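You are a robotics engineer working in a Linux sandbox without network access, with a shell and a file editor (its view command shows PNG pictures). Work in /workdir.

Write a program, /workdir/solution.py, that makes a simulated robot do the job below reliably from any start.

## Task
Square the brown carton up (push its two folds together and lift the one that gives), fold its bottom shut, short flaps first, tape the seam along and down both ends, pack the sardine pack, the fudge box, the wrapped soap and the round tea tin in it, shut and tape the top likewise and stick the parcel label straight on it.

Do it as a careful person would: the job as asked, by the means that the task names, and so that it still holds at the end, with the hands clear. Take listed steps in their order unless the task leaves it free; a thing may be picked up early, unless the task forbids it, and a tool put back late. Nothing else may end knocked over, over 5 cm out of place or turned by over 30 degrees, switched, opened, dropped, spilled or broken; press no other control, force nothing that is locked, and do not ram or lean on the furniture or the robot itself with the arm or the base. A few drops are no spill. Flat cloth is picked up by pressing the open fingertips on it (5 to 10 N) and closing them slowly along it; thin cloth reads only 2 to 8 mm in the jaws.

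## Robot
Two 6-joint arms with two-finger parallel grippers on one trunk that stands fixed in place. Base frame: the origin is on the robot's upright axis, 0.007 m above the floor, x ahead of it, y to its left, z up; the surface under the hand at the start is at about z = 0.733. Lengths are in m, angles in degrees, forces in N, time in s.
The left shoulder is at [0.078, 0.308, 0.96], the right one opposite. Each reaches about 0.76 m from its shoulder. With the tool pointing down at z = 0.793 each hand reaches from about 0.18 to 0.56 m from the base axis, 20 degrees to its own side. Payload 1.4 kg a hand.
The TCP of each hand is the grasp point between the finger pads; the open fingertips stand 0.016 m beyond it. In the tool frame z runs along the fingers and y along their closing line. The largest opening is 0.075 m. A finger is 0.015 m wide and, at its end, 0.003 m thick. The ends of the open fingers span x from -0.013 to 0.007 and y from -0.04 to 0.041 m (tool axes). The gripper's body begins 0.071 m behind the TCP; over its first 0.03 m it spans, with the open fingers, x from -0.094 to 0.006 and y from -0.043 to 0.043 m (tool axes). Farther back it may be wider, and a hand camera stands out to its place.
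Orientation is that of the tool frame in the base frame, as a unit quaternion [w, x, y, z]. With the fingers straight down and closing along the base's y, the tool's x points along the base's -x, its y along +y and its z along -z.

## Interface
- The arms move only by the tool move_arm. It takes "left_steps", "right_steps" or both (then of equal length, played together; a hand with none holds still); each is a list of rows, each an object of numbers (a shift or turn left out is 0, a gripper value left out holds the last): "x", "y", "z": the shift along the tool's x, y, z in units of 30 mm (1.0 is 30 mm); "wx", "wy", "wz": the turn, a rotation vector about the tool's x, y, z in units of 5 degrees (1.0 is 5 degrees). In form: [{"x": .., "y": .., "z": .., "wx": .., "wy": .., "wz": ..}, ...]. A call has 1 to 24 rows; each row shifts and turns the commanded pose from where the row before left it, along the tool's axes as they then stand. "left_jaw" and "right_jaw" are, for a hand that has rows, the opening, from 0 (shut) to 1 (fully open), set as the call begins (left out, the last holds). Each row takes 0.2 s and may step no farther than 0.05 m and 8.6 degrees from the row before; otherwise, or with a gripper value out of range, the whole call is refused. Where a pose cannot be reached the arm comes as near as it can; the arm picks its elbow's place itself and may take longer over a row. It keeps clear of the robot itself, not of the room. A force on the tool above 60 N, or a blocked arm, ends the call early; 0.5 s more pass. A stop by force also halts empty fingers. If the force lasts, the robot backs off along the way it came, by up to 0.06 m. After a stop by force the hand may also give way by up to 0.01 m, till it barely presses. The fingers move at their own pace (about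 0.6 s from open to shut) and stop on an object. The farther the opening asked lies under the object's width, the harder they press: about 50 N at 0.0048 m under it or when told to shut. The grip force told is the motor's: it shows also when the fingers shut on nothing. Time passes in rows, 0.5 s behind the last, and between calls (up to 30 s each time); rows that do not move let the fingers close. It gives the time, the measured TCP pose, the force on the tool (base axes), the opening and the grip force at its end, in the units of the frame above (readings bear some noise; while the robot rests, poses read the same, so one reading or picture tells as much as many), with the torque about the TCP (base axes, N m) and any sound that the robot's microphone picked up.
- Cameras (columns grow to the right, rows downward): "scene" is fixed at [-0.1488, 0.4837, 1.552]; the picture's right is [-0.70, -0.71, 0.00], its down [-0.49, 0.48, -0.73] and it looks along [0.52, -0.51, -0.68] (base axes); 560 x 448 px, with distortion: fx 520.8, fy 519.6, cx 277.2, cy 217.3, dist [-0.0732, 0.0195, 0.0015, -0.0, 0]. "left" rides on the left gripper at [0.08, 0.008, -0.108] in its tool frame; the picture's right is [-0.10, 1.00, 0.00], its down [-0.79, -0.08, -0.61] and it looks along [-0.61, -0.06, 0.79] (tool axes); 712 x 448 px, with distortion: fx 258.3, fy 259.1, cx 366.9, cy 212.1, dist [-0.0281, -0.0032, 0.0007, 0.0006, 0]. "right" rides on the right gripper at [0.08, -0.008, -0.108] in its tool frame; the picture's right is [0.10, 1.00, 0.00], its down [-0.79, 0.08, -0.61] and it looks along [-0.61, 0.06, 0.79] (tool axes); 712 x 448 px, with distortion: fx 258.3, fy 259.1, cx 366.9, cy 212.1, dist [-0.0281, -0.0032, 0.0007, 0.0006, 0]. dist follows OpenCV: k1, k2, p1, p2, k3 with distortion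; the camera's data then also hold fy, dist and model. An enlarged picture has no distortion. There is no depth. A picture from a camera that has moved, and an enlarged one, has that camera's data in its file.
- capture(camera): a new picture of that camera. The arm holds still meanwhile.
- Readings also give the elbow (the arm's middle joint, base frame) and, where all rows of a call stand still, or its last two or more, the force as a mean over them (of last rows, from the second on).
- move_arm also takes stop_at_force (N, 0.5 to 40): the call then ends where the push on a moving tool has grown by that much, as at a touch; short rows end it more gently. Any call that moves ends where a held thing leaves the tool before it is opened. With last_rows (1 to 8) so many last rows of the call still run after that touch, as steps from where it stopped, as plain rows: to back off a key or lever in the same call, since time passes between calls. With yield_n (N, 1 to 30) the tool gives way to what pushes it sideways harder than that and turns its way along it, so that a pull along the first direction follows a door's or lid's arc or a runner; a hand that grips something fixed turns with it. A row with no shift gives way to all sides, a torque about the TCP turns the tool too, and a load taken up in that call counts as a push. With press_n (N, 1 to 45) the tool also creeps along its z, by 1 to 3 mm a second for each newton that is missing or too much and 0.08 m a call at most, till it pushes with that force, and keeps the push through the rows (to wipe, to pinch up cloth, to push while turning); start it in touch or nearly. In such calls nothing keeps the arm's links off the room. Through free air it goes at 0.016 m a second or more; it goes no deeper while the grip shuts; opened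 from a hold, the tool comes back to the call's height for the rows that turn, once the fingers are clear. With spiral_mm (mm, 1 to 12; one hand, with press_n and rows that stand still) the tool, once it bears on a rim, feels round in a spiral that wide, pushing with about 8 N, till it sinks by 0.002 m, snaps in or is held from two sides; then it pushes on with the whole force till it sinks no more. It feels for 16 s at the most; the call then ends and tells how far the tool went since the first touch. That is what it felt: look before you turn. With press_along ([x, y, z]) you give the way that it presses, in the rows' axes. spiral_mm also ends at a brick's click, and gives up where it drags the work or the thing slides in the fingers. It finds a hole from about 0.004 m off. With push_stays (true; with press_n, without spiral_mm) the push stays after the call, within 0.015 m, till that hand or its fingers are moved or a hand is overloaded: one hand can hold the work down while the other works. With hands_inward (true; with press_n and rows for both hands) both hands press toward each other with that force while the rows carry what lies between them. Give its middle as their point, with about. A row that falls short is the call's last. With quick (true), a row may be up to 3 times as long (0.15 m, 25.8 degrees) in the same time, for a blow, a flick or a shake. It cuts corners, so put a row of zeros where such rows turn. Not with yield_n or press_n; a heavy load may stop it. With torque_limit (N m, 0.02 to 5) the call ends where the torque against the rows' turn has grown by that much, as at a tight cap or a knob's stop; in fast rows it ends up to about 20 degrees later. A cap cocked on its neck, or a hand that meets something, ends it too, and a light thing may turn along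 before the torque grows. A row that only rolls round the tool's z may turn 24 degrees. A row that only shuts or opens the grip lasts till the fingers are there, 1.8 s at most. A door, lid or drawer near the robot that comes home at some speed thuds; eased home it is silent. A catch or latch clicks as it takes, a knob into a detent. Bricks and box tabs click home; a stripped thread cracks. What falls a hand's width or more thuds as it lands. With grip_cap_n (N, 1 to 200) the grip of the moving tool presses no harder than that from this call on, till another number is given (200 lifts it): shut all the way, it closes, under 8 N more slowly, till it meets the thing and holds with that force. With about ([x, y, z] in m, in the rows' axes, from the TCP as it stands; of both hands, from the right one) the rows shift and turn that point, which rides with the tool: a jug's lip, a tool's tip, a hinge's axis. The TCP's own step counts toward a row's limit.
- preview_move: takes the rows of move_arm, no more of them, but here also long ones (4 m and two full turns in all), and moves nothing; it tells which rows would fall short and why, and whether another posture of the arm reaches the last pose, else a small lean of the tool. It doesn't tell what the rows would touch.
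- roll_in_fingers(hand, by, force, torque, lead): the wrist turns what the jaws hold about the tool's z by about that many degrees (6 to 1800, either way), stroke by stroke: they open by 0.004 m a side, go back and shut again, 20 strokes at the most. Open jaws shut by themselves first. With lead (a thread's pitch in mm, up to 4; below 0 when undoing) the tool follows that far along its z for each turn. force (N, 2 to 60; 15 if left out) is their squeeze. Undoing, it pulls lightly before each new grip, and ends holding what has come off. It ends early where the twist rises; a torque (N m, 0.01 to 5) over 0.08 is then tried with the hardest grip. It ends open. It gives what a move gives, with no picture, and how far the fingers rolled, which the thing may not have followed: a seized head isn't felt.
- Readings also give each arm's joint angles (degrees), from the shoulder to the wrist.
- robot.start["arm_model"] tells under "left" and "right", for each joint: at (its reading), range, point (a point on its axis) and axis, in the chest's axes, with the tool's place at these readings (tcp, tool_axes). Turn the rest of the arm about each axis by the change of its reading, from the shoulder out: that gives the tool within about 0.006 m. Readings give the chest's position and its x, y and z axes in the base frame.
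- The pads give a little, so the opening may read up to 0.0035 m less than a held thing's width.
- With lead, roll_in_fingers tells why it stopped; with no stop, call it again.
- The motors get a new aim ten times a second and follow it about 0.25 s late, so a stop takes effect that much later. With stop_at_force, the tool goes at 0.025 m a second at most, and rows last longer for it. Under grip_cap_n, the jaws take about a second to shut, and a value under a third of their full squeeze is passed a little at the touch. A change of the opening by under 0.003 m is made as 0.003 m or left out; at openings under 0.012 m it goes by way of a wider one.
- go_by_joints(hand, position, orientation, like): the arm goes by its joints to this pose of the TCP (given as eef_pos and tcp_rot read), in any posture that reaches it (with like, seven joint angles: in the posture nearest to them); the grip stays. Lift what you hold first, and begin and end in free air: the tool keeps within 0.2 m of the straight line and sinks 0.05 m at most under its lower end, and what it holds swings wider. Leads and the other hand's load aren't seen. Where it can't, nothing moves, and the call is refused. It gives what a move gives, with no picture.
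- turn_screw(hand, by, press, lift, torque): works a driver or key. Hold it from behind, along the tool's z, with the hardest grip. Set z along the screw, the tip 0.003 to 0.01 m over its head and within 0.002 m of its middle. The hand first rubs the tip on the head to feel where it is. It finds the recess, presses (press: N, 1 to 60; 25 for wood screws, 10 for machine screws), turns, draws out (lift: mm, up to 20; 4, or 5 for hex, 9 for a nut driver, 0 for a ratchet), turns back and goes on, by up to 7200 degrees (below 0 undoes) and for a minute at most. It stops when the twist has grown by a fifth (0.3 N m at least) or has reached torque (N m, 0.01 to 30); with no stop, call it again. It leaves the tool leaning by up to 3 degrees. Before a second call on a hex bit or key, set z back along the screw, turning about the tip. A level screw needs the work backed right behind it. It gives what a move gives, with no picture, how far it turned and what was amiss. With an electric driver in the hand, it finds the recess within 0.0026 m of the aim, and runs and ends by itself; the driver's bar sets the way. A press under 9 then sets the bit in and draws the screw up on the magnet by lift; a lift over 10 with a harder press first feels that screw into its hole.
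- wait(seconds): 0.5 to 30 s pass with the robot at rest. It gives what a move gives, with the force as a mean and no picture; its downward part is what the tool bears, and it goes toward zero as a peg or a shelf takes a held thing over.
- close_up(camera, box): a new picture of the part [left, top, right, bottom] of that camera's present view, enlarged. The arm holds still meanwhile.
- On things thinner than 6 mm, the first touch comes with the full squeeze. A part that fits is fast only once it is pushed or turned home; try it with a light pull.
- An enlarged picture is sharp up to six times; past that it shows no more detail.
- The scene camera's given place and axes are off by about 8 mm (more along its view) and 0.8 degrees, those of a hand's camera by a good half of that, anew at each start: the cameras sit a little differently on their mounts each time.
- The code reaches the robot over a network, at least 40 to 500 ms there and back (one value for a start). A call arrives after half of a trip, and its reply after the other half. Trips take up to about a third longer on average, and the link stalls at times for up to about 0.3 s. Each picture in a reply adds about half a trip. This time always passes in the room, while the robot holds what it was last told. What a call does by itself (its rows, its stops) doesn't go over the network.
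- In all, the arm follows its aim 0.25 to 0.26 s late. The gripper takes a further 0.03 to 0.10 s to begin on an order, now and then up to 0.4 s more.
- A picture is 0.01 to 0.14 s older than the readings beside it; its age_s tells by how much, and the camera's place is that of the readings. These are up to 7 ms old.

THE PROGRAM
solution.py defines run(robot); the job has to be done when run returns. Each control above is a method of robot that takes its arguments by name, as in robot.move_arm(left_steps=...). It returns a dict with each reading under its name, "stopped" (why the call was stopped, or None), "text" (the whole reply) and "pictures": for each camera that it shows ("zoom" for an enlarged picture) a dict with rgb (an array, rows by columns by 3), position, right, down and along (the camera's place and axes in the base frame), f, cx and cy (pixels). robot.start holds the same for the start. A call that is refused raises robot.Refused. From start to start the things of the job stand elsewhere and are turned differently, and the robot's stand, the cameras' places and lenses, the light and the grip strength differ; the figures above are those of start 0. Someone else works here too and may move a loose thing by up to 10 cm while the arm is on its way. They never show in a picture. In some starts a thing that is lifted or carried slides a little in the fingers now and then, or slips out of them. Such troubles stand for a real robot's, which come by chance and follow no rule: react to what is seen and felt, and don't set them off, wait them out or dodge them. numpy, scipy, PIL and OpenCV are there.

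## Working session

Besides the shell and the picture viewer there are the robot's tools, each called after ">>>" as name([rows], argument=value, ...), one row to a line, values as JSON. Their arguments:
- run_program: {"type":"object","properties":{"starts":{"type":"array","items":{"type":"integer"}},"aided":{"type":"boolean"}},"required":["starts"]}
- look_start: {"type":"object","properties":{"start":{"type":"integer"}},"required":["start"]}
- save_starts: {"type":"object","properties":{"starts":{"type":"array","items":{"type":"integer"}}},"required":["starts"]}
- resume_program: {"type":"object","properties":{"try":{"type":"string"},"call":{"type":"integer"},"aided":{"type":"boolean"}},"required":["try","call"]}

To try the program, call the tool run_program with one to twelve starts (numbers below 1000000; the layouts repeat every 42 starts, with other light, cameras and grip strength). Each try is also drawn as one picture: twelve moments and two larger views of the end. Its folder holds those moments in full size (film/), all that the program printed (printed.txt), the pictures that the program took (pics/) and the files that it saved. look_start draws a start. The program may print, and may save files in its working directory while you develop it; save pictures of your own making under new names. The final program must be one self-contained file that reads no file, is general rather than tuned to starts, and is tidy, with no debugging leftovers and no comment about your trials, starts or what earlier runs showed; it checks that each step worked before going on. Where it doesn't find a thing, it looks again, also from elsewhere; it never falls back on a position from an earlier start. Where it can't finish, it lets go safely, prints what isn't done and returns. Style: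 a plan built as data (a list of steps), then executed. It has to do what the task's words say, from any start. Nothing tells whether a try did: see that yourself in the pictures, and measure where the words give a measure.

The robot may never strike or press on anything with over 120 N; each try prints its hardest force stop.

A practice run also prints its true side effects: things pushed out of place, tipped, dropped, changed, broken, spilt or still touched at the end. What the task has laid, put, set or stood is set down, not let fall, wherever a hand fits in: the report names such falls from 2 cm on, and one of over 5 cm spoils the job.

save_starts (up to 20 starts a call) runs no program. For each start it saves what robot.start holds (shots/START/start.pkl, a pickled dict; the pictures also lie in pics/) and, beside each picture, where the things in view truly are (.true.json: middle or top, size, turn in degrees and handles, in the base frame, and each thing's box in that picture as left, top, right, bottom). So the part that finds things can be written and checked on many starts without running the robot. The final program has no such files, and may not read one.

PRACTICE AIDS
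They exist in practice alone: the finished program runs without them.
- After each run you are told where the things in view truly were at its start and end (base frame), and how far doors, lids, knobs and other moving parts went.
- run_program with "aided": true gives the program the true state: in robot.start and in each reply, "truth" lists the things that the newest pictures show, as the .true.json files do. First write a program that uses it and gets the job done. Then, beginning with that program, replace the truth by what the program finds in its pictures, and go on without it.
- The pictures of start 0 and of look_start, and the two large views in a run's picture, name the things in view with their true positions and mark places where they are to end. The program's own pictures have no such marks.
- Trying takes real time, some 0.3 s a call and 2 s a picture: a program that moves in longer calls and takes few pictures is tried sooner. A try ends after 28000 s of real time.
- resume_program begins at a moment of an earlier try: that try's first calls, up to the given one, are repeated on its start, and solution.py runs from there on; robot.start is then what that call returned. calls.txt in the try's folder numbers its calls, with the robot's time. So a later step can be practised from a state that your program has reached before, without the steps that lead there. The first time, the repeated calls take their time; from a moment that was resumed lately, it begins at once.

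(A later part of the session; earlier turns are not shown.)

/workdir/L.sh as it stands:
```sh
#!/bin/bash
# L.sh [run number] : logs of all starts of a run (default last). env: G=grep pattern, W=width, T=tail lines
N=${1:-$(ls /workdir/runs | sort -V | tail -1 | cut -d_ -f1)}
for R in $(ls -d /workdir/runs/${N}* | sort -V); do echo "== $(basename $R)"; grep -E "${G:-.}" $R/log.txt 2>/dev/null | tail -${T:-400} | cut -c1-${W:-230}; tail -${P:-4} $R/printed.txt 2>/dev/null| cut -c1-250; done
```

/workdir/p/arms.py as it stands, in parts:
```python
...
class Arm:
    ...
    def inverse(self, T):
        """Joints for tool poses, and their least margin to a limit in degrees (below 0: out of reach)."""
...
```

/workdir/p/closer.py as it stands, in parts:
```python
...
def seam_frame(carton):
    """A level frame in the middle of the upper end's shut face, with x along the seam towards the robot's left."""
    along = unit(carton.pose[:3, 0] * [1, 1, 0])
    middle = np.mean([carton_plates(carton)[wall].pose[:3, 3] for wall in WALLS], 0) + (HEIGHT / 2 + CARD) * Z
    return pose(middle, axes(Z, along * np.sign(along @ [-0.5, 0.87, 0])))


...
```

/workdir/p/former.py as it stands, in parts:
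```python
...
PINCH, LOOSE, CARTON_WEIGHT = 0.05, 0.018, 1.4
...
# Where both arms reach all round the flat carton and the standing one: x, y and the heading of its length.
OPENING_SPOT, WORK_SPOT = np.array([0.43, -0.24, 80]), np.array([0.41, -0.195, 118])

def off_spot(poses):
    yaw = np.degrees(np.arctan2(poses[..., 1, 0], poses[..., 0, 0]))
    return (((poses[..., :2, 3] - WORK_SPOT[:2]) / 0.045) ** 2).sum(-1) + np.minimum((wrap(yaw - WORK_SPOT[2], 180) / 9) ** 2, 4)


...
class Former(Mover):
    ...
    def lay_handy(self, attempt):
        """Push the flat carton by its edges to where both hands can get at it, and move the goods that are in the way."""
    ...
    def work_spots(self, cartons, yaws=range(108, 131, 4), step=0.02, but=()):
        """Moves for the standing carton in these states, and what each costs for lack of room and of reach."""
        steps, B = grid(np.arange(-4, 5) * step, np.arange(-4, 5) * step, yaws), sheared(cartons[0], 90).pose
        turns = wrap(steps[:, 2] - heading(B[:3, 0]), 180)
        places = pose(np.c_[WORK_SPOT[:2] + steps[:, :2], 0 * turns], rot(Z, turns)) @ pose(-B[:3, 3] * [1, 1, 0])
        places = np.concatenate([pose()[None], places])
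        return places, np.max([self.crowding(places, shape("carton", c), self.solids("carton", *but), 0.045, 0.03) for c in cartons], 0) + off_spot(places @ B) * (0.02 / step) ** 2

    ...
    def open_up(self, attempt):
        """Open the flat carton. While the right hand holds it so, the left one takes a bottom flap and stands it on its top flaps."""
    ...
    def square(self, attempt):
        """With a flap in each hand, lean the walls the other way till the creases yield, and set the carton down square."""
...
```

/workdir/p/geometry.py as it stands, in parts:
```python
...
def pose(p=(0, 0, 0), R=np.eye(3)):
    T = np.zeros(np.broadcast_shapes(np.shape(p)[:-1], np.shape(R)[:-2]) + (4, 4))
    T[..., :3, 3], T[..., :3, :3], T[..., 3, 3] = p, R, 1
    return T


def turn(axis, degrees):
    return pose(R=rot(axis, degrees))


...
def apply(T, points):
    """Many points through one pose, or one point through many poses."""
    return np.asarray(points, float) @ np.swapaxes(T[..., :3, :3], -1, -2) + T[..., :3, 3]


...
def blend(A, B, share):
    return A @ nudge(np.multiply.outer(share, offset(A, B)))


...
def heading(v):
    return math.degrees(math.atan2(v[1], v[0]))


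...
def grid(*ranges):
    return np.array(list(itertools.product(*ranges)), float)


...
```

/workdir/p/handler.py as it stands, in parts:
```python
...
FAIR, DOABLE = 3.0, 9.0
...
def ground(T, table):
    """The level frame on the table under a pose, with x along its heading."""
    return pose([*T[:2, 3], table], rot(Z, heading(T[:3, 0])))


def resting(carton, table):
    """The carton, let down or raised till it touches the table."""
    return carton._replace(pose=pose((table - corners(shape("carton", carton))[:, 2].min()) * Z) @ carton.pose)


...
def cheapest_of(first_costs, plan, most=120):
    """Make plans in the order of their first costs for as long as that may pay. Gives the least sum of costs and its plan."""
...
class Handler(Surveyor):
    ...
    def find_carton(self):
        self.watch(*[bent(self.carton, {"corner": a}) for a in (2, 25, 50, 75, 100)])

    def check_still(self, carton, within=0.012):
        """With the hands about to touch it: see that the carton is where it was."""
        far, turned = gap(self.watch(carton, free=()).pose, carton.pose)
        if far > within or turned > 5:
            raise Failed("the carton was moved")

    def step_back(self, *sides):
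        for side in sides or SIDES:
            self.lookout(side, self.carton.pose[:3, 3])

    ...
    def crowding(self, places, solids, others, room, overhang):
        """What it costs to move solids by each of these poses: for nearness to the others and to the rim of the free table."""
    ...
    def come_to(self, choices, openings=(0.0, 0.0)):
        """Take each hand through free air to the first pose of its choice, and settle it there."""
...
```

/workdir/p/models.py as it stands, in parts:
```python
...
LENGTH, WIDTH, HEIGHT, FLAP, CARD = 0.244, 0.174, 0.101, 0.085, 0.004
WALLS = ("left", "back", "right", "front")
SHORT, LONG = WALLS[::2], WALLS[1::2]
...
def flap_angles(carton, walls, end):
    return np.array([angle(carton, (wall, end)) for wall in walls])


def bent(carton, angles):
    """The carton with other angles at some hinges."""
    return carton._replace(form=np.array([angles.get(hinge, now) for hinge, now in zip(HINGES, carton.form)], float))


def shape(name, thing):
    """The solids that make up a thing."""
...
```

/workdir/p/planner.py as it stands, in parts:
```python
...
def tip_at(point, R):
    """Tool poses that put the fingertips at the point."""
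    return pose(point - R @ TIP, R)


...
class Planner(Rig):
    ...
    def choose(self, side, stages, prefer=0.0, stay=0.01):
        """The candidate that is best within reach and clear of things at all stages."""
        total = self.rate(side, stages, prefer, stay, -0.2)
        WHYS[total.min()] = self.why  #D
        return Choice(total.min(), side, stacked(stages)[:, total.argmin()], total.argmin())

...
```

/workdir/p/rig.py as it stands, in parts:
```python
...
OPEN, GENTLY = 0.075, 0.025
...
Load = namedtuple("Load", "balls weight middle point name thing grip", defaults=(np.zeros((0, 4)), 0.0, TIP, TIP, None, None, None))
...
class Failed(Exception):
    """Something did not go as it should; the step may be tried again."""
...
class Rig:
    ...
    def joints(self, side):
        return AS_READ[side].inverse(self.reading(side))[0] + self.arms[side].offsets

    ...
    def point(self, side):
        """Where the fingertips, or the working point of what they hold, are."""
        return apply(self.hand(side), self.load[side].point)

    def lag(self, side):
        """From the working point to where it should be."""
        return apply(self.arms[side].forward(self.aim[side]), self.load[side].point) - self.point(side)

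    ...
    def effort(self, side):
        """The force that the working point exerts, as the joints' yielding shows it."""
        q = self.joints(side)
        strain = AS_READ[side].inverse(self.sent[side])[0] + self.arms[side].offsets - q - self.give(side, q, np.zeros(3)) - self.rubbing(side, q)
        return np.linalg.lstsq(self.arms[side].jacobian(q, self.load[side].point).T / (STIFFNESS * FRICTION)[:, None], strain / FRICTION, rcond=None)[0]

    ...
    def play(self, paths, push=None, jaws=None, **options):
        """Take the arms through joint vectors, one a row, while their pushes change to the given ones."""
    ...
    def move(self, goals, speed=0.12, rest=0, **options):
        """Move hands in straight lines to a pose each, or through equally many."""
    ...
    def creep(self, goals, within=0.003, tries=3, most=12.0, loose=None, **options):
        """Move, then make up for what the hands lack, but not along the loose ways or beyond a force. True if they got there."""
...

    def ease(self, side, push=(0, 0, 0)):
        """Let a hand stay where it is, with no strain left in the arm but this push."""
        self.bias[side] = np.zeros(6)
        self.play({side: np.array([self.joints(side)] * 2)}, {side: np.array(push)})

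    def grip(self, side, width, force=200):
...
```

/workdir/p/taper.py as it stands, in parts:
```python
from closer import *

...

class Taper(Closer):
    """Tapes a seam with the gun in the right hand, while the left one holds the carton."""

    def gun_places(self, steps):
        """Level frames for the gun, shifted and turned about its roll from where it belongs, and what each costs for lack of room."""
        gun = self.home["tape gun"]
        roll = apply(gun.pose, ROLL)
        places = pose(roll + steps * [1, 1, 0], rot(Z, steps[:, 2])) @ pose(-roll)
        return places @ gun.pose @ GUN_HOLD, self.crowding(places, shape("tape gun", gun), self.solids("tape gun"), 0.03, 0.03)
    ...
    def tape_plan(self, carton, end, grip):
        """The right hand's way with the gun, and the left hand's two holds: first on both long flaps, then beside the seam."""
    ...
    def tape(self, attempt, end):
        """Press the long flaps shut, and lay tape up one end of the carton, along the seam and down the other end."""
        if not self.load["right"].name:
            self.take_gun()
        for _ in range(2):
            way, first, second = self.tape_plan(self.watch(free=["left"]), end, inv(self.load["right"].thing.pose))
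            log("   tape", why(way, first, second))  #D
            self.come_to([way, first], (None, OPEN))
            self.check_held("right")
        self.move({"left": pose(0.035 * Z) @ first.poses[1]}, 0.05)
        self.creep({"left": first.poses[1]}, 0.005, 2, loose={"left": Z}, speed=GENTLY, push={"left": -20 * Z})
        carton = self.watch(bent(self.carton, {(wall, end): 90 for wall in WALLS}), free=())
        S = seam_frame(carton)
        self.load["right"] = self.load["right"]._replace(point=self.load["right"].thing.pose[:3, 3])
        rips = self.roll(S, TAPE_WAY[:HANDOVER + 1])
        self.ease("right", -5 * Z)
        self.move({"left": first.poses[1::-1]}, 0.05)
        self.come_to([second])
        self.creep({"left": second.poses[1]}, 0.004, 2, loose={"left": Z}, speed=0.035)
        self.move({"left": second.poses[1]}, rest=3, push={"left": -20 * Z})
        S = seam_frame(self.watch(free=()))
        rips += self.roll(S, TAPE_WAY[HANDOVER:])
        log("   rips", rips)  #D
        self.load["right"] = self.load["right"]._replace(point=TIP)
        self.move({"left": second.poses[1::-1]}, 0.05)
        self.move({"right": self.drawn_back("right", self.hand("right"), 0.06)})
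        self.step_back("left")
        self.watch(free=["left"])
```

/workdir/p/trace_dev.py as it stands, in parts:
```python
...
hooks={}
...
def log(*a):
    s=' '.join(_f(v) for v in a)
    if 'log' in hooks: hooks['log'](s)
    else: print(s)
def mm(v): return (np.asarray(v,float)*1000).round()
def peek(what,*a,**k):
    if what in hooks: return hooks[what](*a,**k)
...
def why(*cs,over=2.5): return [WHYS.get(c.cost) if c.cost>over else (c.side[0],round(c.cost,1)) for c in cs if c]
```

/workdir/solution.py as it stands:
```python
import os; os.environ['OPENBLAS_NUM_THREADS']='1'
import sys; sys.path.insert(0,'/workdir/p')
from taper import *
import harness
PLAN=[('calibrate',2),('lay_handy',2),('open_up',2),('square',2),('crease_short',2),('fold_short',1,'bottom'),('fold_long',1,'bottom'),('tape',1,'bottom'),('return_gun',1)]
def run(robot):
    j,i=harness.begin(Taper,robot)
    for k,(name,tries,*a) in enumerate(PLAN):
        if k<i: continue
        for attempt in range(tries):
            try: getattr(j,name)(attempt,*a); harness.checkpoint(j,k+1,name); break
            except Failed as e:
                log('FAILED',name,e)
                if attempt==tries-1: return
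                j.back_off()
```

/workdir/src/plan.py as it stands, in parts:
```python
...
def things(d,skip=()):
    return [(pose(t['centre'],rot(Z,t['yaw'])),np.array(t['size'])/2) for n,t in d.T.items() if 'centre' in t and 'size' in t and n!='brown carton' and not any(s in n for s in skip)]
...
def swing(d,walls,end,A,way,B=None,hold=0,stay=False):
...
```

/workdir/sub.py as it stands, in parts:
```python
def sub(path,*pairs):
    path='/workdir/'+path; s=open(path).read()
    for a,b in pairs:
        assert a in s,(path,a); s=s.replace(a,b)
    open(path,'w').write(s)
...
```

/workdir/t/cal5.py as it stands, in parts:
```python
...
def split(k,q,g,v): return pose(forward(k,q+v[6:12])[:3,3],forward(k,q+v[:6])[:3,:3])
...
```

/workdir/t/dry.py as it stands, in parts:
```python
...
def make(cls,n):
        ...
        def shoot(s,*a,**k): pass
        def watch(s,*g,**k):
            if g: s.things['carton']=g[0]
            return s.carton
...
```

```bash
cd /workdir && sed -n 179,308p p/former.py && cat p/mover.py
```

```text
    def pinch_for(self, side, hinge, cartons, others=(), skews=(0,), slip_out=False):
        """The best way for a hand to pinch a flap and take the carton through these states.

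        It may come in askew to the flap, and it may leave by slipping out backwards, with the jaws just loose."""
        lean, flip, off, skew = grid(range(-70, 71, 10), (0, 180), np.linspace(-1, 1, 7), skews).T
        plates = [carton_plates(carton) for carton in cartons]
        flaps = [P.pop(hinge) for P in plates]
        at, turns = np.outer(off * (flaps[0].half[0] - (0.02 if slip_out else 0.035)), X) + (FLAP / 2 - 0.018) * Z, rot(Y, 180 + lean) @ rot(Z, flip)
        entry, held, out = pose(at, rot(X, skew) @ turns), pose(at, turns), pose(0.055 * Z - 0.015 * turns[:, :, 2])
        solids, rests = self.solids("carton"), [list(P.values()) for P in plates]
        stages = [Stage(flaps[0].pose @ out @ entry, PINCH, solids + rests[0] + flaps[:1]), Stage(flaps[0].pose @ entry, PINCH, solids, rests[0])]
        stages += [Stage(flap.pose @ held, CARD, solids, rest) for flap, rest in zip(flaps[1:], rests[1:])]
        leaving = (held @ pose(-0.075 * Z), LOOSE) if slip_out else (out @ held, PINCH)
        stages.append(Stage(flaps[-1].pose @ leaving[0], leaving[1], solids + rests[-1] + flaps[-1:] * slip_out))
        stages[:len(others)] = [stage._replace(other=q) for stage, q in zip(stages, others)]
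        return self.choose(side, stages, 0.5 * off ** 2 + (lean / 80) ** 2 + (skew / 30) ** 2)

    def work_spots(self, cartons, yaws=range(108, 131, 4), step=0.02, but=()):
        """Moves for the standing carton in these states, and what each costs for lack of room and of reach."""
        steps, B = grid(np.arange(-4, 5) * step, np.arange(-4, 5) * step, yaws), sheared(cartons[0], 90).pose
        turns = wrap(steps[:, 2] - heading(B[:3, 0]), 180)
        places = pose(np.c_[WORK_SPOT[:2] + steps[:, :2], 0 * turns], rot(Z, turns)) @ pose(-B[:3, 3] * [1, 1, 0])
        places = np.concatenate([pose()[None], places])
        return places, np.max([self.crowding(places, shape("carton", c), self.solids("carton", *but), 0.045, 0.03) for c in cartons], 0) + off_spot(places @ B) * (0.02 / step) ** 2

    def pinch(self, carton, choices):
        self.come_to(choices, (PINCH, PINCH))
        self.check_still(carton)
        self.creep({c.side: c.poses[1] for c in choices}, 0.004, 2, 5)
        for c in choices:
            if not 0.0012 < self.grip(c.side, 0) < 0.0065:
                raise Failed("the jaws missed the flap")

    def take_through(self, cartons, choices, numbers):
        """Take the pinched carton through those of its states."""
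        for n in numbers:
            self.things["carton"], landing = cartons[n], n == len(cartons) - 1
            for c in choices:
                middle = apply(inv(c.poses[n + 1]), sheared(cartons[n], 90).pose[:3, 3]) if len(choices) == 1 else TIP
                self.load[c.side] = Load(weight=0 if landing else CARTON_WEIGHT / len(choices), middle=middle)
            self.move({c.side: c.poses[n + 1] for c in choices}, 0.035 if landing else 0.1)
            self.shoot("scene")  #D
            peek("truth", (mm(cartons[n].pose[:3, 3] - self.table * Z), cartons[n].form[0], [(mm(self.opening(c.side)), mm(self.lag(c.side))) for c in choices]))  #D
            if min(self.opening(c.side) for c in choices) < 0.001:
                raise Failed("the flap slipped out of the jaws")

    def let_go(self, choices):
        for c in choices:
            self.grip(c.side, PINCH)
        self.move({c.side: c.poses[-1] for c in choices})
        self.step_back(*[c.side for c in choices])

    def open_up(self, attempt):
        """Open the flat carton. While the right hand holds it so, the left one takes a bottom flap and stands it on its top flaps."""
        if attempt:
            self.find_carton()
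        if abs(self.watch().pose[2, 2]) > 0.7:
            return
        self.raise_walls(self.carton, attempt)
        self.step_back("left")
        carton = self.watch(*[bent(self.carton, {"corner": a}) for a in (90, 60, 30)], free=["left"])
        if angle(carton, "corner") < 70:
            raise Failed("the carton sank back")
        B = carton.pose
        standing = resting(carton._replace(pose=B @ turn(X, 90)), self.table)
        places, cost = self.work_spots([sheared(standing, SPRUNG, 1)], range(58, 150, 15), 0.04)

        def plan(n):
            way = [resting(carton._replace(pose=P), self.table + 0.05) for P in blend(tipped(carton).pose, places[n] @ standing.pose, np.array([0.3, 0.65, 1]))]
            way = [sheared(c, a, 1) for c, a in zip(way, (70, 65, SPRUNG))]
            cartons = [carton, sheared(tipped(carton), 76, 1), *way, resting(way[-1], self.table)]
            choice = self.pinch_for("left", ("back", "bottom"), cartons, [self.joints("right")] * 2, (0, -12, -24))
            return choice.cost + sum(self.crowding(pose()[None], shape("carton", c), self.solids("carton"), 0.02, 1)[0] for c in way[:2]), (cartons, [choice])

        cost, (cartons, choices) = cheapest_of(cost + np.random.default_rng(attempt).uniform(0, 0.7, len(cost)), plan, 60)
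        log("   stand", cost, why(*choices), mm(cartons[-1].pose[:2, 3]), heading(cartons[-1].pose[:3, 0]))  #D
        self.pinch(carton, choices)
        self.move({"right": pose(0.04 * Z - 0.02 * B[:3, 0]) @ self.hand("right")})
        self.lookout("right", cartons[-1].pose[:3, 3], 0.48, 0.34)
        self.take_through(cartons, choices, range(1, 6))
        self.let_go(choices)
        self.watch(*[sheared(self.carton, a, 1) for a in (SPRUNG, 50, 85)])

    def set_handy(self, attempt):
        """Move the standing carton by a flap to where the hands can best work on it."""
        carton = self.watch()
        places, cost = self.work_spots([carton])
        if cost[0] > cost.min() + 0.8 + 0.5 * attempt:
            goal, end = places[cost.argmin()] @ carton.pose, "top" if carton.pose[2, 2] > 0 else "bottom"
            cartons = [carton._replace(pose=P) for P in (carton.pose, *pose(0.015 * Z) @ blend(carton.pose, goal, np.array([0, 1])), goal)]
            choices = [cheapest(self.pinch_for(side, (wall, end), cartons) for wall in WALLS for side in SIDES)]
            self.pinch(carton, choices)
            self.take_through(cartons, choices, (1, 2, 3))
            self.let_go(choices)
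            if gap(self.watch().pose, goal)[0] > 0.025:
                raise Failed("the carton is not where it was put")

    def square(self, attempt):
        """With a flap in each hand, lean the walls the other way till the creases yield, and set the carton down square."""
        carton = self.watch()
        states = [sheared(carton, a) for a in (90, OVERSQUARE, 90)]
        places, cost = self.work_spots(states[:2])

        def plan(n):
            cartons = [carton, carton] + [c._replace(pose=places[n] @ c.pose) for c in states + states[:1]]
            cartons[1:-1], found = [resting(c, self.table + 0.015) for c in cartons[1:-1]], []
            for first in LONG:
                left = self.pinch_for("left", (first, "bottom"), cartons)
                for second in set(WALLS) - {first} if left.cost < DOABLE else ["left"]:
                    right = self.pinch_for("right", (second, "bottom"), cartons, self.arms["left"].inverse(left.poses)[0])
                    found.append((left.cost + right.cost + 1.5 * (second in SHORT), (cartons, (first, second), [left, right])))
            return cheapest(found)

        cost, (cartons, walls, choices) = cheapest_of(cost + np.random.default_rng(attempt).uniform(0, 0.5, len(cost)), plan, 4)
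        log("   true", walls, why(*choices), mm(cartons[-1].pose[:2, 3]), heading(cartons[-1].pose[:3, 0]))  #D
        self.pinch(carton, choices)
        self.take_through(cartons, choices, (1, 2, 3))
        self.wait(15)
        self.take_through(cartons, choices, (4, 5))
        aim = 90
        for _ in range(4):
            skew = angle(self.watch(cartons[-1], free=()), "corner") - 90
            if abs(skew) < 1.2:
                break
            aim -= skew
            planned, wanted = carton_plates(cartons[-1]), carton_plates(sheared(cartons[-1], aim))
            self.move({c.side: wanted[wall].pose @ inv(planned[wall].pose) @ c.poses[-2] for c, wall in zip(choices, walls)}, GENTLY)
        self.let_go(choices)
        if abs(angle(self.watch(), "corner") - 90) > 2.5:
            raise Failed("the carton did not stay square")
from handler import *

# ---------------------------------------------------------------- picking and placing the goods

SOFT_GRIP = 5

# Where the jaws take the gun's handle, in the gun's frame.
GUN_HOLD = pose([-0.186, 0.031, 0])

# A thing to be moved: the grips that will do and the level frames where it may end, each with their costs, and the height to come from.
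Errand = namedtuple("Errand", "name grips prefer goals costs rise")


def level_frames(name, thing):
    """Frames where a thing is held, with z up and y along a way in which the jaws may close on it; and its half sizes in them."""
    if name == "tape gun":
        return (thing.pose @ GUN_HOLD)[None], np.array([0.06, 0.011, 0.029])
    solid = shape(name, thing)[0]
    up = int(np.abs(solid.pose[2, :3]).argmax())
    across, along = sorted(set(range(3)) - {up}, key=lambda k: solid.half[k])
    yaws = np.arange(0, 360, 20) if solid.sides > 4 and up == 2 else heading(solid.pose[:3, along]) + np.array([0, 180])
    return pose(solid.pose[:3, 3], rot(Z, yaws)), solid.half[[along, across, up]]


def grips_on(half):
    """Tool poses in the level frame of a thing with these half sizes, and what each costs."""
    tilt, off = grid(range(-48, 49, 6), (0, -0.25, 0.25) if half[0] > 0.03 else [0]).T
    turns = rot(Y, 180 + tilt)
    height = np.maximum(half[2] - 0.022, 0.005 - half[2] + 0.008 * np.abs(turns[:, 2]).sum(1))
    return tip_at(np.outer(off * half[0], X) + np.outer(height, Z) + 0.008 * turns[:, :, 2], turns), (tilt / 45) ** 2 + np.abs(off)


class Mover(Handler):
    """Moves the goods from place to place."""

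    def close_look(self, side, name):
        """Find a thing afresh in a hand's camera and the scene's. Gives whether it lies about where it was."""
        thing = self.things[name]
        views = self.look((side, "scene"), corners(shape(name, thing)).mean(0) + 0.15 * grid((-1, 1), (-1, 1), [0]))
        seen = self.find_near(name, views)
        peek("seen", self, name, views, seen)  #D
        if seen.score < SEEN:
            self.things[name] = self.hunt(name)
            return False
        slip = offset(views[0].eye, seen.fit.eyes[0])
        near = apply(views[0].eye @ inv(nudge(0.6 * slip)) @ inv(views[0].eye), seen.thing.pose[:3, 3])
        self.things[name] = seen.thing._replace(pose=pose(np.r_[near[:2], seen.thing.pose[2, 3]], seen.thing.pose[:3, :3]))
        return astray(name, thing, seen.thing) < 0.012

    def pick_plan(self, side, errand):
        """The best way for a hand to take a thing so that it can also put it at one of the goals, if there are any."""
        name, grips, prefer = errand[:3]
        frames, half = level_frames(name, self.things[name])
        if errand.goals is not None:
            pairs = (errand.goals @ grips[:, None]).reshape(-1, 4, 4)
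            placing = self.rate(side, self.put_stages(errand, pairs, 2 * half[1]), np.add.outer(prefer, errand.costs).ravel(), 0, 3)
            prefer = np.minimum(placing.reshape(len(grips), -1).min(1), 99)
        lean, twist = grid((0, -9, 9), (0, -8, 8) if name == "tape gun" else [0]).T
        leans = pose(np.outer(0.0006 * np.abs(lean), Z), rot(Z, twist) @ rot(X, lean))
        poses = ((frames @ leans[:, None]).reshape(-1, 4, 4) @ grips[:, None]).reshape(-1, 4, 4)
        prefer = np.add.outer(prefer, np.repeat(np.abs(lean) / 6 + np.abs(twist) / 10, len(frames))).ravel()
        opening = min(OPEN, 2 * half[1] + 0.024)
        choice = self.choose(side, [Stage(pose(0.045 * Z) @ poses @ pose(-0.025 * Z), opening, self.solids()), Stage(poses, opening, self.solids(name))], prefer)
        return choice.cost, choice, grips[choice.index // (len(leans) * len(frames))], frames[choice.index % len(frames)], opening

    def put_stages(self, errand, poses, width):
        return [Stage(pose(up * Z) @ poses, width + 0.012, self.solids(errand.name)) for up in (errand.rise, errand.rise / 2, 0)]

    def take(self, errand, sides=SIDES):
        """Pick a thing up with the hand that is best for the errand. Gives that hand."""
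        name = errand.name
        for _ in range(4):
            cost, choice, grip, frame, opening = cheapest(self.pick_plan(side, errand) for side in sides)
            log("   pick", name, why(choice))  #D
            side = choice.side
            self.make_way(choice)
            self.come_to([choice], [opening])
            if self.close_look(side, name):
                break
        else:
            raise Failed(f"the {name} does not stay where it was seen")
        frames, half = level_frames(name, self.things[name])
        found = frames[gap(frames, frame)[1].argmin()]
        goal = found @ inv(frame) @ choice.poses[1]
        self.creep({side: pose(0.034 * Z) @ goal}, 0.002, 2, speed=0.08)
        if not self.creep({side: goal}, 0.003, 2, 4, speed=0.035) and np.linalg.norm(self.lag(side)) > 0.008:
            raise Failed(f"the fingers met something on their way to the {name}")
        if abs(self.grip(side, 0, SOFT_GRIP if name in GOODS else 200) - 2 * half[1]) > 0.011:
            raise Failed(f"the jaws missed the {name}")
        log("   gripped", mm(self.opening(side)), mm(2 * half[1]), self.reply[side + "_gripper_force"])  #D
        self.hold(side, name, self.things[name]._replace(pose=inv(found @ grip) @ self.things[name].pose), grip)
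        self.move({side: self.drawn_back(side, goal, 0.07)}, 0.06)
        self.check_held(side)
        return side

    def put_plan(self, side, errand):
        return self.choose(side, self.put_stages(errand, errand.goals @ self.load[side].grip, self.opening(side)), errand.costs)

    def put(self, side, errand):
        """Set what the hand holds down at the best of the errand's goals."""
        choice, width = self.put_plan(side, errand), self.opening(side)
        log("   put", errand.name, why(choice), mm(errand.goals[choice.index][:3, 3]))  #D
        self.make_way(choice)
        self.come_to([choice], [None])
        self.creep({side: [choice.poses[1], pose(0.018 * Z) @ choice.poses[2]]}, 0.003, 2, 4, speed=0.08)
        self.move({side: choice.poses[2]}, GENTLY, push={side: -2.5 * Z})
        log("   landed", mm(self.lag(side)), self.effort(side).round())  #D
        if self.lag(side)[2] < -0.017:
            self.move({side: choice.poses[1::-1]}, 0.08)
            raise Failed(f"the {errand.name} met something before it was down")
        self.release(side, width + 0.013)
        self.move({side: choice.poses[1::-1]}, 0.08, grip_cap_n=200)

    def free_spots(self, name, thing, keep_off=(), handy=1.0):
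        """Level frames for a thing on the table, and what each costs for lack of room and for being far from the right arm."""
        half = level_frames(name, thing)[1]
        x, y, yaw = grid(np.arange(0.2, 0.6, 0.025), np.arange(-0.6, 0.45, 0.025), range(0, 180, 45)).T
        spots = pose(np.c_[x, y, np.full(len(x), self.table + half[2])], rot(Z, yaw))
        left, right = (np.hypot(x - SHOULDER[side][0], y - SHOULDER[side][1]) for side in SIDES)
        own = left if thing.pose[1, 3] > -0.1 else right
        cost = self.crowding(spots, [Solid(pose(), half)], self.solids(name) + list(keep_off), 0.055, 0.01) + 2 * np.hypot(x - thing.pose[0, 3], y - thing.pose[1, 3])
        cost += handy * np.clip((right - 0.42) / 0.04, 0, 1.5) ** 2 + (np.maximum(0, np.abs(own - 0.34) - 0.1) / 0.03) ** 2 + (np.maximum(0, 0.28 - x) / 0.03) ** 2
        best = np.argsort(cost)[:30]
        return np.concatenate([spots[best], spots[best] @ turn(Z, 180)]), np.tile(cost[best] - cost.min(), 2)

    def shift_aside(self, name, keep_off=(), handy=1.0):
        thing = self.things[name]
        errand = Errand(name, *grips_on(level_frames(name, thing)[1]), *self.free_spots(name, thing, keep_off, handy), 0.06)
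        side = self.take(errand)
        self.put(side, errand)
        self.close_look(side, name)

    def make_room(self, zone, *keep_off):
        """Move the goods that reach into a solid out of it."""
        for name in GOODS:
            balls = balls_round(shape(name, self.things[name]), pose())
            if (distance(balls[:, :3], zone) < balls[:, 3]).any():
                self.shift_aside(name, [solid._replace(half=np.subtract(solid.half, 0.02)) for solid in (zone, *keep_off)])
                self.step_back()
```

```bash
cd /workdir && grep -n "def hang" -A48 src/tp.py | cut -c1-260; cat runs/042_start9/solution.py | cut -c1-240| tail -30; G= ./L.sh 042_start9 2>/dev/null | tail -30 | cut -c1-200
```

```text
36:def hang(d,at,path,F=9):
37-    """path: list of (shift of the pivot, yaw)"""
38-    B,c,f=carton(d); R={}; p0=apply(B,[0,*at]); ax=B[:3,0]
39-    pt=lambda k,s,y,o=0:p0+s+rot(Z,y)@ax*SIGN[k]*(0.124+o)
40-    for k in SIDES:
41-        R[k]=choose(d,k,[pt(k,s,y) for s,y in path],d.W,[plates(pose(p0+s,rot(Z,y))@pose(-p0)@B,c,f) for s,y in path],prefer=2*(0.7+SIGN[k]*ANY_TURN[:,:,2]@ax)**2)
42-        go(d,k,tip(pt(k,0,0,0.05),R[k]),d.W,plates(B,c,f),jaw=0); jsettle(d,k,tip(pt(k,0,0,0.02),R[k]),2)
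43-    servo(d,{k:tip(pt(k,0,0),R[k]) for k in SIDES}); state(d,'touch')
44-    for s,y in path:
45-        d.move(**{k:push(k,tip(pt(k,s,y),R[k]),-SIGN[k]*F*rot(Z,y)@ax) for k in SIDES},v=0.05); Bn=state(d)[0]
46-        log('     tips',[(apply(inv(Bn)@d.pose(k),TIP)*1000).round() for k in SIDES],[felt(d,k).round() for k in SIDES])
47-    d.move(**{k:[tip(pt(k,s,y,o),R[k]) for o in (0,0.04)] for k in SIDES},v=0.06); state(d,'free')
import sys; sys.path.insert(0,'/workdir/src')
from tp import *
def run(robot):
    d=Dev(robot,'040_start9/st201.pkl'); B,c,f=state(d); s=np.array([.09,-.1,0])
    hang(d,(0,-0.03),[(0*Z,0),(0.03*Z,0),(s+0.03*Z,-15),(s,-15)]); B,c,f=state(d); l=np.cross(Z,B[:3,0])
    hang(d,(-0.055,0.03),[(h*Z-u*l,0) for h,u in ((0,0),(.03,.01),(.06,.02),(.08,.03),(.1,.03),(.06,.03),(.036,.03))]); B,c,f=state(d); d.zoom(B[:3,3],0.3)
    if abs(B[2,2])<.1: hang(d,(0.004,0.042),[(h*Z,0) for h in (0,.02,.04,.06,.03,.005)]); B,c,f=state(d); d.zoom(B[:3,3],0.3)
208 touch t 371 B [329. -81. 137.] x [-0.65  0.76 -0.  ] z [ 0. -0. -1.] corner 89.5 bot [90, 90, 90, 89] top [1, 6, 0, 3]
209  t 373 B [329. -81. 137.] x [-0.65  0.76  0.  ] z [ 0.  0. -1.] corner 89.5 bot [90, 90, 90, 89] top [1, 6, 0, 3]
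     tips [array([120.,   0., -30.]), array([-128.,    0.,  -31.])] [array([-6.,  9.,  3.]), array([ 6., -7.,  1.])]
210  t 374 B [326. -80. 152.] x [-0.64  0.77  0.04] z [-0.03  0.03 -1.  ] corner 89.5 bot [90, 90, 90, 89] top [1, 6, 0, 3]
     tips [array([121.,   1., -31.]), array([-127.,    0.,  -32.])] [array([-5.,  7., -0.]), array([ 6., -7., -1.])]
211  t 378 B [ 413. -183.  160.] x [-0.5   0.86  0.06] z [-0.03  0.05 -1.  ] corner 89.5 bot [90, 90, 90, 89] top [1, 6, 0, 3]
     tips [array([120.,   2., -32.]), array([-128.,    0.,  -30.])] [array([-4.,  2., -5.]), array([ 8., -4., -5.])]
212  t 380 B [ 413. -182.  143.] x [-0.49  0.87  0.06] z [-0.03  0.05 -1.  ] corner 89.5 bot [90, 90, 90, 89] top [1, 6, 0, 3]
     tips [array([120.,   1., -31.]), array([-128.,    1.,  -30.])] [array([-7.,  7., -0.]), array([ 5., -5., -2.])]
213 free t 382 B [ 413. -180.  137.] x [-0.49  0.87 -0.  ] z [ 0.  0. -1.] corner 89.5 bot [90, 90, 90, 89] top [1, 6, 0, 3]
213  t 382 B [ 413. -180.  137.] x [-0.49  0.87 -0.  ] z [ 0.  0. -1.] corner 89.5 bot [90, 90, 90, 89] top [1, 6, 0, 3]
   choose left margin 33.0 bad 0.0 z [ 0.45 -0.65 -0.62] x [-0.84 -0.54 -0.04] q [-53.  21.  45. -28.  -2. -85.]
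   choose right margin 18.0 bad 0.21 z [ 0.23  0.83 -0.51] x [0.49 0.35 0.8 ] q [-31.  44.  14.  56.  56.  84.]
220 touch t 394 B [ 412. -179.  137.] x [-0.5   0.87  0.  ] z [ 0.  0. -1.] corner 89.5 bot [90, 90, 90, 89] top [1, 6, 0, 3]
221  t 396 B [ 410. -178.  137.] x [-0.51  0.86 -0.  ] z [ 0.  0. -1.] corner 89.5 bot [90, 90, 90, 89] top [1, 6, 0, 3]
     tips [array([120., -52.,  27.]), array([-124.,  -57.,   36.])] [array([-4.,  5., -2.]), array([ 5., -7., -1.])]
222  t 397 B [ 409. -170.  147.] x [-0.55  0.83  0.02] z [-0.1  -0.05 -0.99] corner 89.5 bot [90, 90, 90, 89] top [1, 6, 0, 3]
     tips [array([119., -49.,  26.]), array([-124.,  -55.,   36.])] [array([-2., -5., -9.]), array([ 5., -6., -3.])]
223  t 399 B [ 422. -164.  158.] x [-0.55  0.83  0.01] z [-0.34 -0.21 -0.92] corner 89.5 bot [90, 90, 90, 89] top [1, 6, 0, 3]
     tips [array([120., -51.,  25.]), array([-123.,  -52.,   37.])] [array([-2., -4., -8.]), array([ 6., -6., -4.])]
224  t 400 B [ 415. -171.  125.] x [-0.56  0.83 -0.01] z [-0.81 -0.56 -0.18] corner 89.5 bot [90, 90, 90, 89] top [1, 6, 0, 3]
     tips [array([120., -58.,  28.]), array([-123.,  -43.,   37.])] [array([-2., -4., -8.]), array([ 6., -6., -4.])]
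225  t 401 B [ 369. -203.  134.] x [-0.56  0.83  0.01] z [-0.49 -0.34  0.8 ] corner 89.5 bot [90, 90, 90, 89] top [1, 6, 0, 3]
     tips [array([120., -53.,  35.]), array([-123.,  -40.,   31.])] [array([-2., -3., -7.]), array([ 7., -6., -5.])]
226  t 403 B [ 377. -200.  115.] x [-0.56  0.83  0.01] z [-0.57 -0.4   0.72] corner 89.5 bot [90, 90, 90, 89] top [1, 6, 0, 3]
     tips [array([120., -53.,  36.]), array([-124.,  -39.,   31.])] [array([-6.,  4., -2.]), array([ 5., -6., -2.])]
227  t 404 B [ 381. -199.   99.] x [-0.57  0.82  0.  ] z [-0.59 -0.41  0.7 ] corner 89.5 bot [90, 90, 90, 89] top [1, 6, 0, 3]
     tips [array([120., -52.,  35.]), array([-123.,  -37.,   31.])] [array([-7.,  7., -1.]), array([ 5., -6.,  0.])]
228 free t 407 B [ 435. -163.   53.] x [-0.57  0.82  0.  ] z [ 0. -0.  1.] corner 89.5 bot [90, 90, 90, 89] top [1, 6, 0, 3]
228  t 407 B [ 435. -163.   53.] x [-0.57  0.82  0.  ] z [ 0. -0.  1.] corner 89.5 bot [90, 90, 90, 89] top [1, 6, 0, 3]
```

```bash
cd /workdir && cat > p/turner.py <<'E'
from closer import *

# ---------------------------------------------------------------- moving the carton between both hands

CLAMP = 11

# Held at this point of its short walls, the carton swings open end up and hangs aslant. It needs this height to swing.
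PIVOT, SWING = np.array([0, 0.022, 0.039]), 0.172


class Turner(Closer):
    """Moves the carton, once its folded flaps have stiffened it, clamped between the shut fingertips."""

    def clamp_for(self, cartons, pivot):
        """The best way for both hands to press on the short walls, at this point of them, while the carton goes through these states."""
        solids, choices, others = self.solids("carton"), [], ()
        for side in SIDES:
            normals = [SIGN[side] * seam_frame(carton)[:3, 0] for carton in cartons]
            facing = normals[0] @ ANY_TURN
            stages = []
            for carton, normal in zip(cartons, normals):
                turns = rot(Z, heading(normal) - heading(normals[0])) @ ANY_TURN
                poses = tip_at(apply(carton.pose, pivot) + (LENGTH + CARD) / 2 * normal, turns) @ pose(np.tanh(8 * facing) * [0.008, 0.003, 0])
                stages.append(Stage(poses, 0, solids, shape("carton", carton)))
            before, after = (Stage(pose(0.045 * normals[n]) @ stages[n].poses, 0, solids + stages[n].touched) for n in (0, -1))
            stages = [before, *stages, after]
            stages[:len(others)] = [stage._replace(other=q) for stage, q in zip(stages, others)]
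            choices.append(self.choose(side, stages, 3 * (facing[:, 2] + 0.75) ** 2))
            others = self.arms[side].inverse(choices[-1].poses)[0]
        return choices

    def clamp_through(self, cartons, choices):
        """Clamp the carton, take it through its states, and let it go."""
        self.come_to(choices)
        self.check_still(cartons[0], 0.008)
        self.creep({c.side: blend(c.poses[0], c.poses[1], np.array([0.75])) for c in choices}, 0.003, 2, 4, speed=0.06)
        self.move({c.side: c.poses[1] for c in choices}, GENTLY)
        for n, carton in enumerate(cartons):
            along, aloft = seam_frame(carton)[:3, 0], 0 < n < len(cartons) - 1
            self.load = {side: Load(weight=aloft * CARTON_WEIGHT / 2) for side in SIDES}
            self.creep({c.side: c.poses[n + 1] for c in choices}, 0.006, 1 + (n > 0), 4, speed=0.05, rest=3,
                       push={side: -SIGN[side] * CLAMP * along for side in SIDES})
            self.things["carton"] = carton
            self.shoot("scene")  #D
            peek("truth", (mm(carton.pose[:3, 3] - self.table * Z), [(mm(self.lag(s)), self.effort(s).round()) for s in SIDES]))  #D
            if np.linalg.norm(self.point("left") - self.point("right")) < LENGTH - 0.025:
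                raise Failed("the carton slipped from between the hands")
        self.ease(*SIDES)
        self.move({c.side: c.poses[-1] for c in choices}, 0.06)
        self.step_back()

    def set_handy(self, attempt):
        """Move the carton to where the hands can best work on it, unless it is about there."""
        carton = self.watch()
        places, cost = self.work_spots([carton], range(114, 130, 3), 0.0125)
        log("   handy", cost[0], cost.min())  #D
        if cost[0] > cost.min() + 0.5 + 0.5 * attempt:
            def plan(n):
                goal = places[n] @ carton.pose
                cartons = [carton._replace(pose=P) for P in (carton.pose, *pose(0.012 * Z) @ blend(carton.pose, goal, np.array([0, 1])), goal)]
                choices = self.clamp_for(cartons, np.sign(goal[2, 2]) * 0.032 * Z)
                return max(FAIR, *(c.cost for c in choices)) - FAIR, (cartons, choices)

            cartons, choices = cheapest_of(cost, plan, 6)[1]
            log("   shift", why(*choices), mm(cartons[-1].pose[:2, 3]), heading(cartons[-1].pose[:3, 0]))  #D
            self.clamp_through(cartons, choices)
            far, turned = gap(self.watch().pose, cartons[-1].pose)
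            if far > 0.02 or turned > 4.5:
                raise Failed("the carton is not where it was put")

    def turn_over(self, attempt):
        """Lift the carton by its open end, so that it swings round, and set it down on its taped bottom."""
        carton = self.watch()
        if carton.pose[2, 2] > 0.9:
            return
        upright = resting(carton._replace(pose=ground(carton.pose, 0)), self.table)
        places, cost = self.work_spots([upright])

        def plan(n):
            goal, way = places[n // 2] @ upright.pose, (1, -1)[n % 2]
            pivot, edge = PIVOT * [1, way, 1], np.array([0, -way * (WIDTH + CARD) / 2, -HEIGHT / 2 - CARD])
            landing = goal @ pose(edge, rot(X, way * np.array([45, 30, 14, 0]))) @ pose(-edge)
            swings = pose([*apply(carton.pose, pivot)[:2], self.table + SWING], upright.pose[:3, :3] @ rot(X, way * np.array([40, 0, 80, 120]))) @ pose(-pivot)
            cartons = [carton._replace(pose=P) for P in (carton.pose, swings[0], pose(0.02 * Z) @ landing[0], *landing)]
            choices = self.clamp_for(cartons, pivot)
            room = self.crowding(np.r_[swings, landing], shape("carton", carton._replace(pose=pose())), self.solids("carton"), 0.025, 1).max()
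            return room + sum(c.cost for c in choices), (cartons, choices)

        cost, (cartons, choices) = cheapest_of(np.repeat(cost, 2) + np.random.default_rng(attempt).uniform(0, 0.3, 2 * len(cost)), plan, 10)
        log("   turn", cost, why(*choices), mm(cartons[-1].pose[:2, 3]), heading(cartons[-1].pose[:3, 0]))  #D
        self.clamp_through(cartons, choices)
        if self.find_carton().pose[2, 2] < 0.9:
            raise Failed("the carton did not land on its bottom")
E
python3 - <<'E'
from sub import *
sub('p/taper.py',('from closer import *','from turner import *'),('class Taper(Closer)','class Taper(Turner)'),
('''        self.ease("right", -5 * Z)
        self.move({"left": first.poses[1::-1]}, 0.05)
        self.come_to([second])
''','''        self.ease(*SIDES, right=-6 * Z)
        self.move({"left": first.poses[0]}, 0.05)
        second = self.tape_plan(self.watch(free=()), end, inv(self.load["right"].thing.pose))[2]
        log("   second", why(second))  #D
        self.come_to([second])
'''),
('''        self.move({"left": second.poses[1::-1]}, 0.05)
''','''        self.ease("left")
        self.move({"left": second.poses[0]}, 0.05)
'''))
sub('p/rig.py',('''    def ease(self, side, push=(0, 0, 0)):
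        """Let a hand stay where it is, with no strain left in the arm but this push."""
        self.bias[side] = np.zeros(6)
        self.play({side: np.array([self.joints(side)] * 2)}, {side: np.array(push)})
''','''    def ease(self, *sides, **push):
        """Let hands stay where they are, with no strain left in the arms but the pushes given."""
        self.bias.update({side: np.zeros(6) for side in sides})
        self.play({side: np.array([self.joints(side)] * 3) for side in sides}, push)
'''))
sub('p/former.py',('np.array([0.41, -0.195, 118])','np.array([0.41, -0.205, 122])'),
('''    def set_handy(self, attempt):
        """Move the standing carton by a flap to where the hands can best work on it."""''','''    def shift_by_flap(self, attempt):
        """Move the standing carton by a flap to where the hands can best work on it."""'''),
('''+ off_spot(places @ B) * (0.02 / step) ** 2''','''+ off_spot(places @ B) * min(1, 0.02 / step) ** 2'''),
('''180) / 9) ** 2, 4)''','''180) / 6) ** 2, 4)'''),
('yaws=range(108, 131, 4)','yaws=range(110, 131, 4)'))
sub('p/handler.py',('''        self.watch(*[bent(self.carton, {"corner": a}) for a in (2, 25, 50, 75, 100)])
''','''        """Find the carton, on whichever face it has come to rest and however far it is open."""
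        stiff = flap_angles(self.carton, SHORT, "bottom").min() > 60
        ways = grid([90], (0, 90, 180, 270)) if stiff else grid((2, 25, 50, 75, 100), (90, 180))
        return self.watch(*[resting(bent(self.carton, {"corner": corner})._replace(pose=ground(self.carton.pose, 0) @ turn(X, roll)), self.table)
                            for corner, roll in ways])
'''))
sub('solution.py',("('tape',1,'bottom'),('return_gun',1)]","('set_handy',2),('tape',1,'bottom'),('return_gun',1),('turn_over',1)]"))
E
cat > t/d2.py <<'E'
from dry import *
from taper import *
import trace_dev,os
trace_dev.hooks['log']=lambda s: print(s) if any(k in s for k in sys.argv[2].split(',')) else None
def squared(cls,n):
    j=make(cls,n); f=f'/tmp/sq{n}.pkl'
    if not os.path.exists(f):
        j.lay_handy(0); j.open_up(0); j.square(0); pickle.dump(j.things,open(f,'wb'))
    j.things=pickle.load(open(f,'rb')); j.step_back(); return j
def attempt(j,name,*a):
    try: getattr(j,name)(0,*a); return True
    except Failed as e: print('FAILED',name,e); j.step_back()
if __name__=='__main__':
  for n in eval(sys.argv[1]):
    print('==',n); j=squared(Taper,n); t=time.time(); c=j.carton; print(mm(c.pose[:2,3]),round(heading(c.pose[:3,0])))
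    j.things['carton']=bent(c,{(w,'bottom'):75 for w in SHORT}); attempt(j,'fold_long','bottom')
    j.things['carton']=bent(c,{(w,'bottom'):90 if w in SHORT else 50 for w in WALLS})._replace(pose=c.pose@turn(Z,8)); attempt(j,'set_handy')
    attempt(j,'tape','bottom'); attempt(j,'return_gun')
    j.things['carton']=bent(j.carton,{(w,'bottom'):90 for w in WALLS}); attempt(j,'turn_over')
E
rm -f /tmp/sq*.pkl; time t/D.sh d2.py "long,shift,tape (,turn"
```

```text
 0|[ 390. -205.] 122| long (back bottom) ((l 2.2) (right 4.28 margin 6 lack [0 0.8 0 0.8] q [-2 16 2 82 44 71]))| long (front bottom) ((l 1.4))| shift ((l 0) (r 0.2)) [385 -205] 120| pick tape gun ((r 0.7))| tape ((r 0) (l 0.2) (l 0.7))| tape ((r 0) (l 0.1) (l 0.7))| put tape gun ((r 1.8)) [433 -684 762]|
 1|[ 410. -225.] 122| long (front bottom) ((l 2.2) (right 5.96 margin 4 lack [0 1 0 1] q [-1 28 -17 84 46 66]))| long (back bottom) ((l 1.4))| shift ((l 0) (r 0.2)) [410 -205] 123| pick tape gun ((r 0))| tape ((r 0) (l 0.2) (l 0.7))| tape ((r 0) (l 0.2) (l 0.6))| put tape gun ((r 0.7)) [244 -683 771]|
 2|[ 410. -225.] 122| long (front bottom) ((l 2.2) (right 5.88 margin 5 lack [0 1 0 1] q [-1 28 -16 83 46 66]))| long (back bottom) ((l 1.4))| shift ((l 0) (r 0.3)) [385 -218] 123| pick tape gun ((right 2.54 margin 2 lack [0 0] q [-76 27 23 30 21 114]))| tape ((r 0) (l 0.2) (l 0.6))| tape ((r 0) (l 0.1) (l 0.5))| put tape gun ((r 2)) [250 -668 770]|
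 3|[ 390. -225.] 122| long (front bottom) ((l 2.2) (right 5.6 margin 6 lack [0 1 0 1] q [-1 23 -9 82 46 66]))| long (back bottom) ((l 1.4))| shift ((l 0) (r 0.3)) [385 -218] 123| pick tape gun ((r 2.3))| tape ((r 0.1) (l 0.2) (l 0.6))| tape ((r 0.1) (l 0.1) (l 0.6))| put tape gun ((r 1.9)) [318 -785 770]|
 5|[ 450. -225.] 122| long (front bottom) ((l 2.2) (right 7.53 margin 3 lack [0 1.2 0 1.2] q [-1 35 -29 85 46 72]))| long (back bottom) ((l 1.4))| shift ((l 0) (r 0.3)) [448 -205] 123| pick tape gun ((r 0.1))| tape ((r 0) (l 0.3) (l 1.2))| tape ((r 0) (l 0.3) (l 1.2))| put tape gun ((r 0.6)) [320 -722 774]|
 6|[ 390. -185.] 122| long (back bottom) ((l 2.2) (right 4.25 margin 6 lack [0 0.8 0 0.8] q [2 15 -0 82 45 76]))| long (front bottom) ((l 1.4))| shift ((l 0) (r 0.2)) [410 -205] 123| pick tape gun ((r 0.1))| put tape gun ((r 0)) [447 -560 777]| pick tape gun ((r 0.2))| tape ((r 0) (l 0.2) (l 0.6))| tape ((r 0) (l 0.2) (l 0.6))| put tape gun ((right 3.58 margin 19 lack [0 0 0] q [-43 52 -21 56 20 99])) [482 -564 777]| pick tape gun ((r 0.1))| put tape gun ((r 0)) [457 -612 777]|
 7|[ 410. -205.] 122| long (back bottom) ((l 2.2) (right 4.5 margin 4 lack [0 0.8 0 0.8] q [-2 20 -5 84 44 71]))| long (front bottom) ((l 1.4))| shift ((l 0) (r 0.2)) [422 -205] 123| pick tape gun ((r 0))| tape ((r 0) (l 0.2) (l 0.6))| tape ((r 0) (l 0.2) (l 0.6))| put tape gun ((r 0.4)) [295 -755 765]|
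 8|[ 410. -225.] 122| long (front bottom) ((l 2.2) (right 6.23 margin 2 lack [0 1 0 1] q [-1 28 -18 86 46 66]))| long (back bottom) ((l 1.4))| shift ((l 0) (r 0.2)) [410 -205] 123| pick tape gun ((r 0.1))| tape ((r 0) (l 0.3) (l 0.7))| tape ((r 0) (l 0.2) (l 0.6))| put tape gun ((r 0.6)) [276 -685 778]|
 9|[ 390. -205.] 122| long (back bottom) ((l 2.2) (right 4.42 margin 4 lack [0 0.8 0 0.8] q [-2 16 0 84 44 71]))| long (front bottom) ((l 1.4))| shift ((l 0) (r 0.2)) [410 -205] 123| pick tape gun ((r 1.1))| tape ((r 0) (l 0.2) (l 0.6))| tape ((r 0) (l 0.1) (l 0.6))| put tape gun ((r 1.5)) [502 -573 769]|
 10|[ 410. -185.] 122| long (back bottom) ((l 2.2) (right 4.13 margin 7 lack [0 0.8 0 0.8] q [2 19 -4 81 45 75]))| long (front bottom) ((l 1.4))| shift ((l 0) (r 0.2)) [422 -205] 123| pick tape gun ((r 0.1))| put tape gun ((r 0)) [506 -537 769]| pick tape gun ((r 0.1))| tape ((r 0) (l 0.3) (l 0.6))| tape ((r 0) (l 0.2) (l 0.6))| put tape gun ((right 3.57 margin 18 lack [0 0 0] q [-40 56 -26 57 20 100])) [506 -547 769]| pick tape gun ((r 0.2))| put tape gun ((r 0)) [510 -593 769]|
 11|[ 450. -185.] 122| long (back bottom) ((l 2.2) (right 4.48 margin 4 lack [0 0.8 0 0.8] q [1 29 -16 84 45 75]))| long (front bottom) ((l 1.4))| shift ((l 0) (r 0.2)) [435 -192] 120| pick tape gun ((r 0.1))| put tape gun ((r 0)) [505 -561 761]| pick tape gun ((r 0.3))| tape ((r 0) (l 0.2) (l 1.8))| tape ((r 0) (l 0.2) (l 1.7))| put tape gun ((r 2.2)) [524 -591 761]|
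 16|[ 410. -205.] 122| long (back bottom) ((l 2.2) (right 4.46 margin 4 lack [0 0.8 0 0.8] q [-2 20 -5 84 44 71]))| long (front bottom) ((l 1.4))| shift ((l 0) (r 0.2)) [422 -205] 123| pick tape gun ((r 0.1))| put tape gun ((r 0)) [367 -613 764]| pick tape gun ((r 0.1))| tape ((r 0) (l 0.2) (l 0.6))| tape ((r 0) (l 0.2) (l 0.6))| put tape gun ((right 3.5 margin 19 lack [0 0 0] q [-55 46 -7 48 20 99])) [402 -618 764]| pick tape gun ((r 0.1))| put tape gun ((r 0)) [388 -654 764]|
 18|[ 390. -185.] 122| long (back bottom) ((l 2.2) (right 4.28 margin 6 lack [0 0.8 0 0.8] q [2 15 -1 82 45 76]))| long (front bottom) ((l 1.4))| shift ((l 0) (r 0.2)) [410 -205] 123| pick tape gun ((r 0.1))| put tape gun ((r 0)) [439 -530 778]| pick tape gun ((r 0.1))| tape ((r 0) (l 0.3) (l 0.6))| tape ((r 0) (l 0.2) (l 0.6))| put tape gun ((right 3.52 margin 19 lack [0 0 0] q [-44 37 5 45 20 99])) [429 -520 778]| pick tape gun ((r 0.1))| put tape gun ((r 0)) [405 -565 778]
real	1m13.895s
user	2m11.969s
sys	0m0.760s
```

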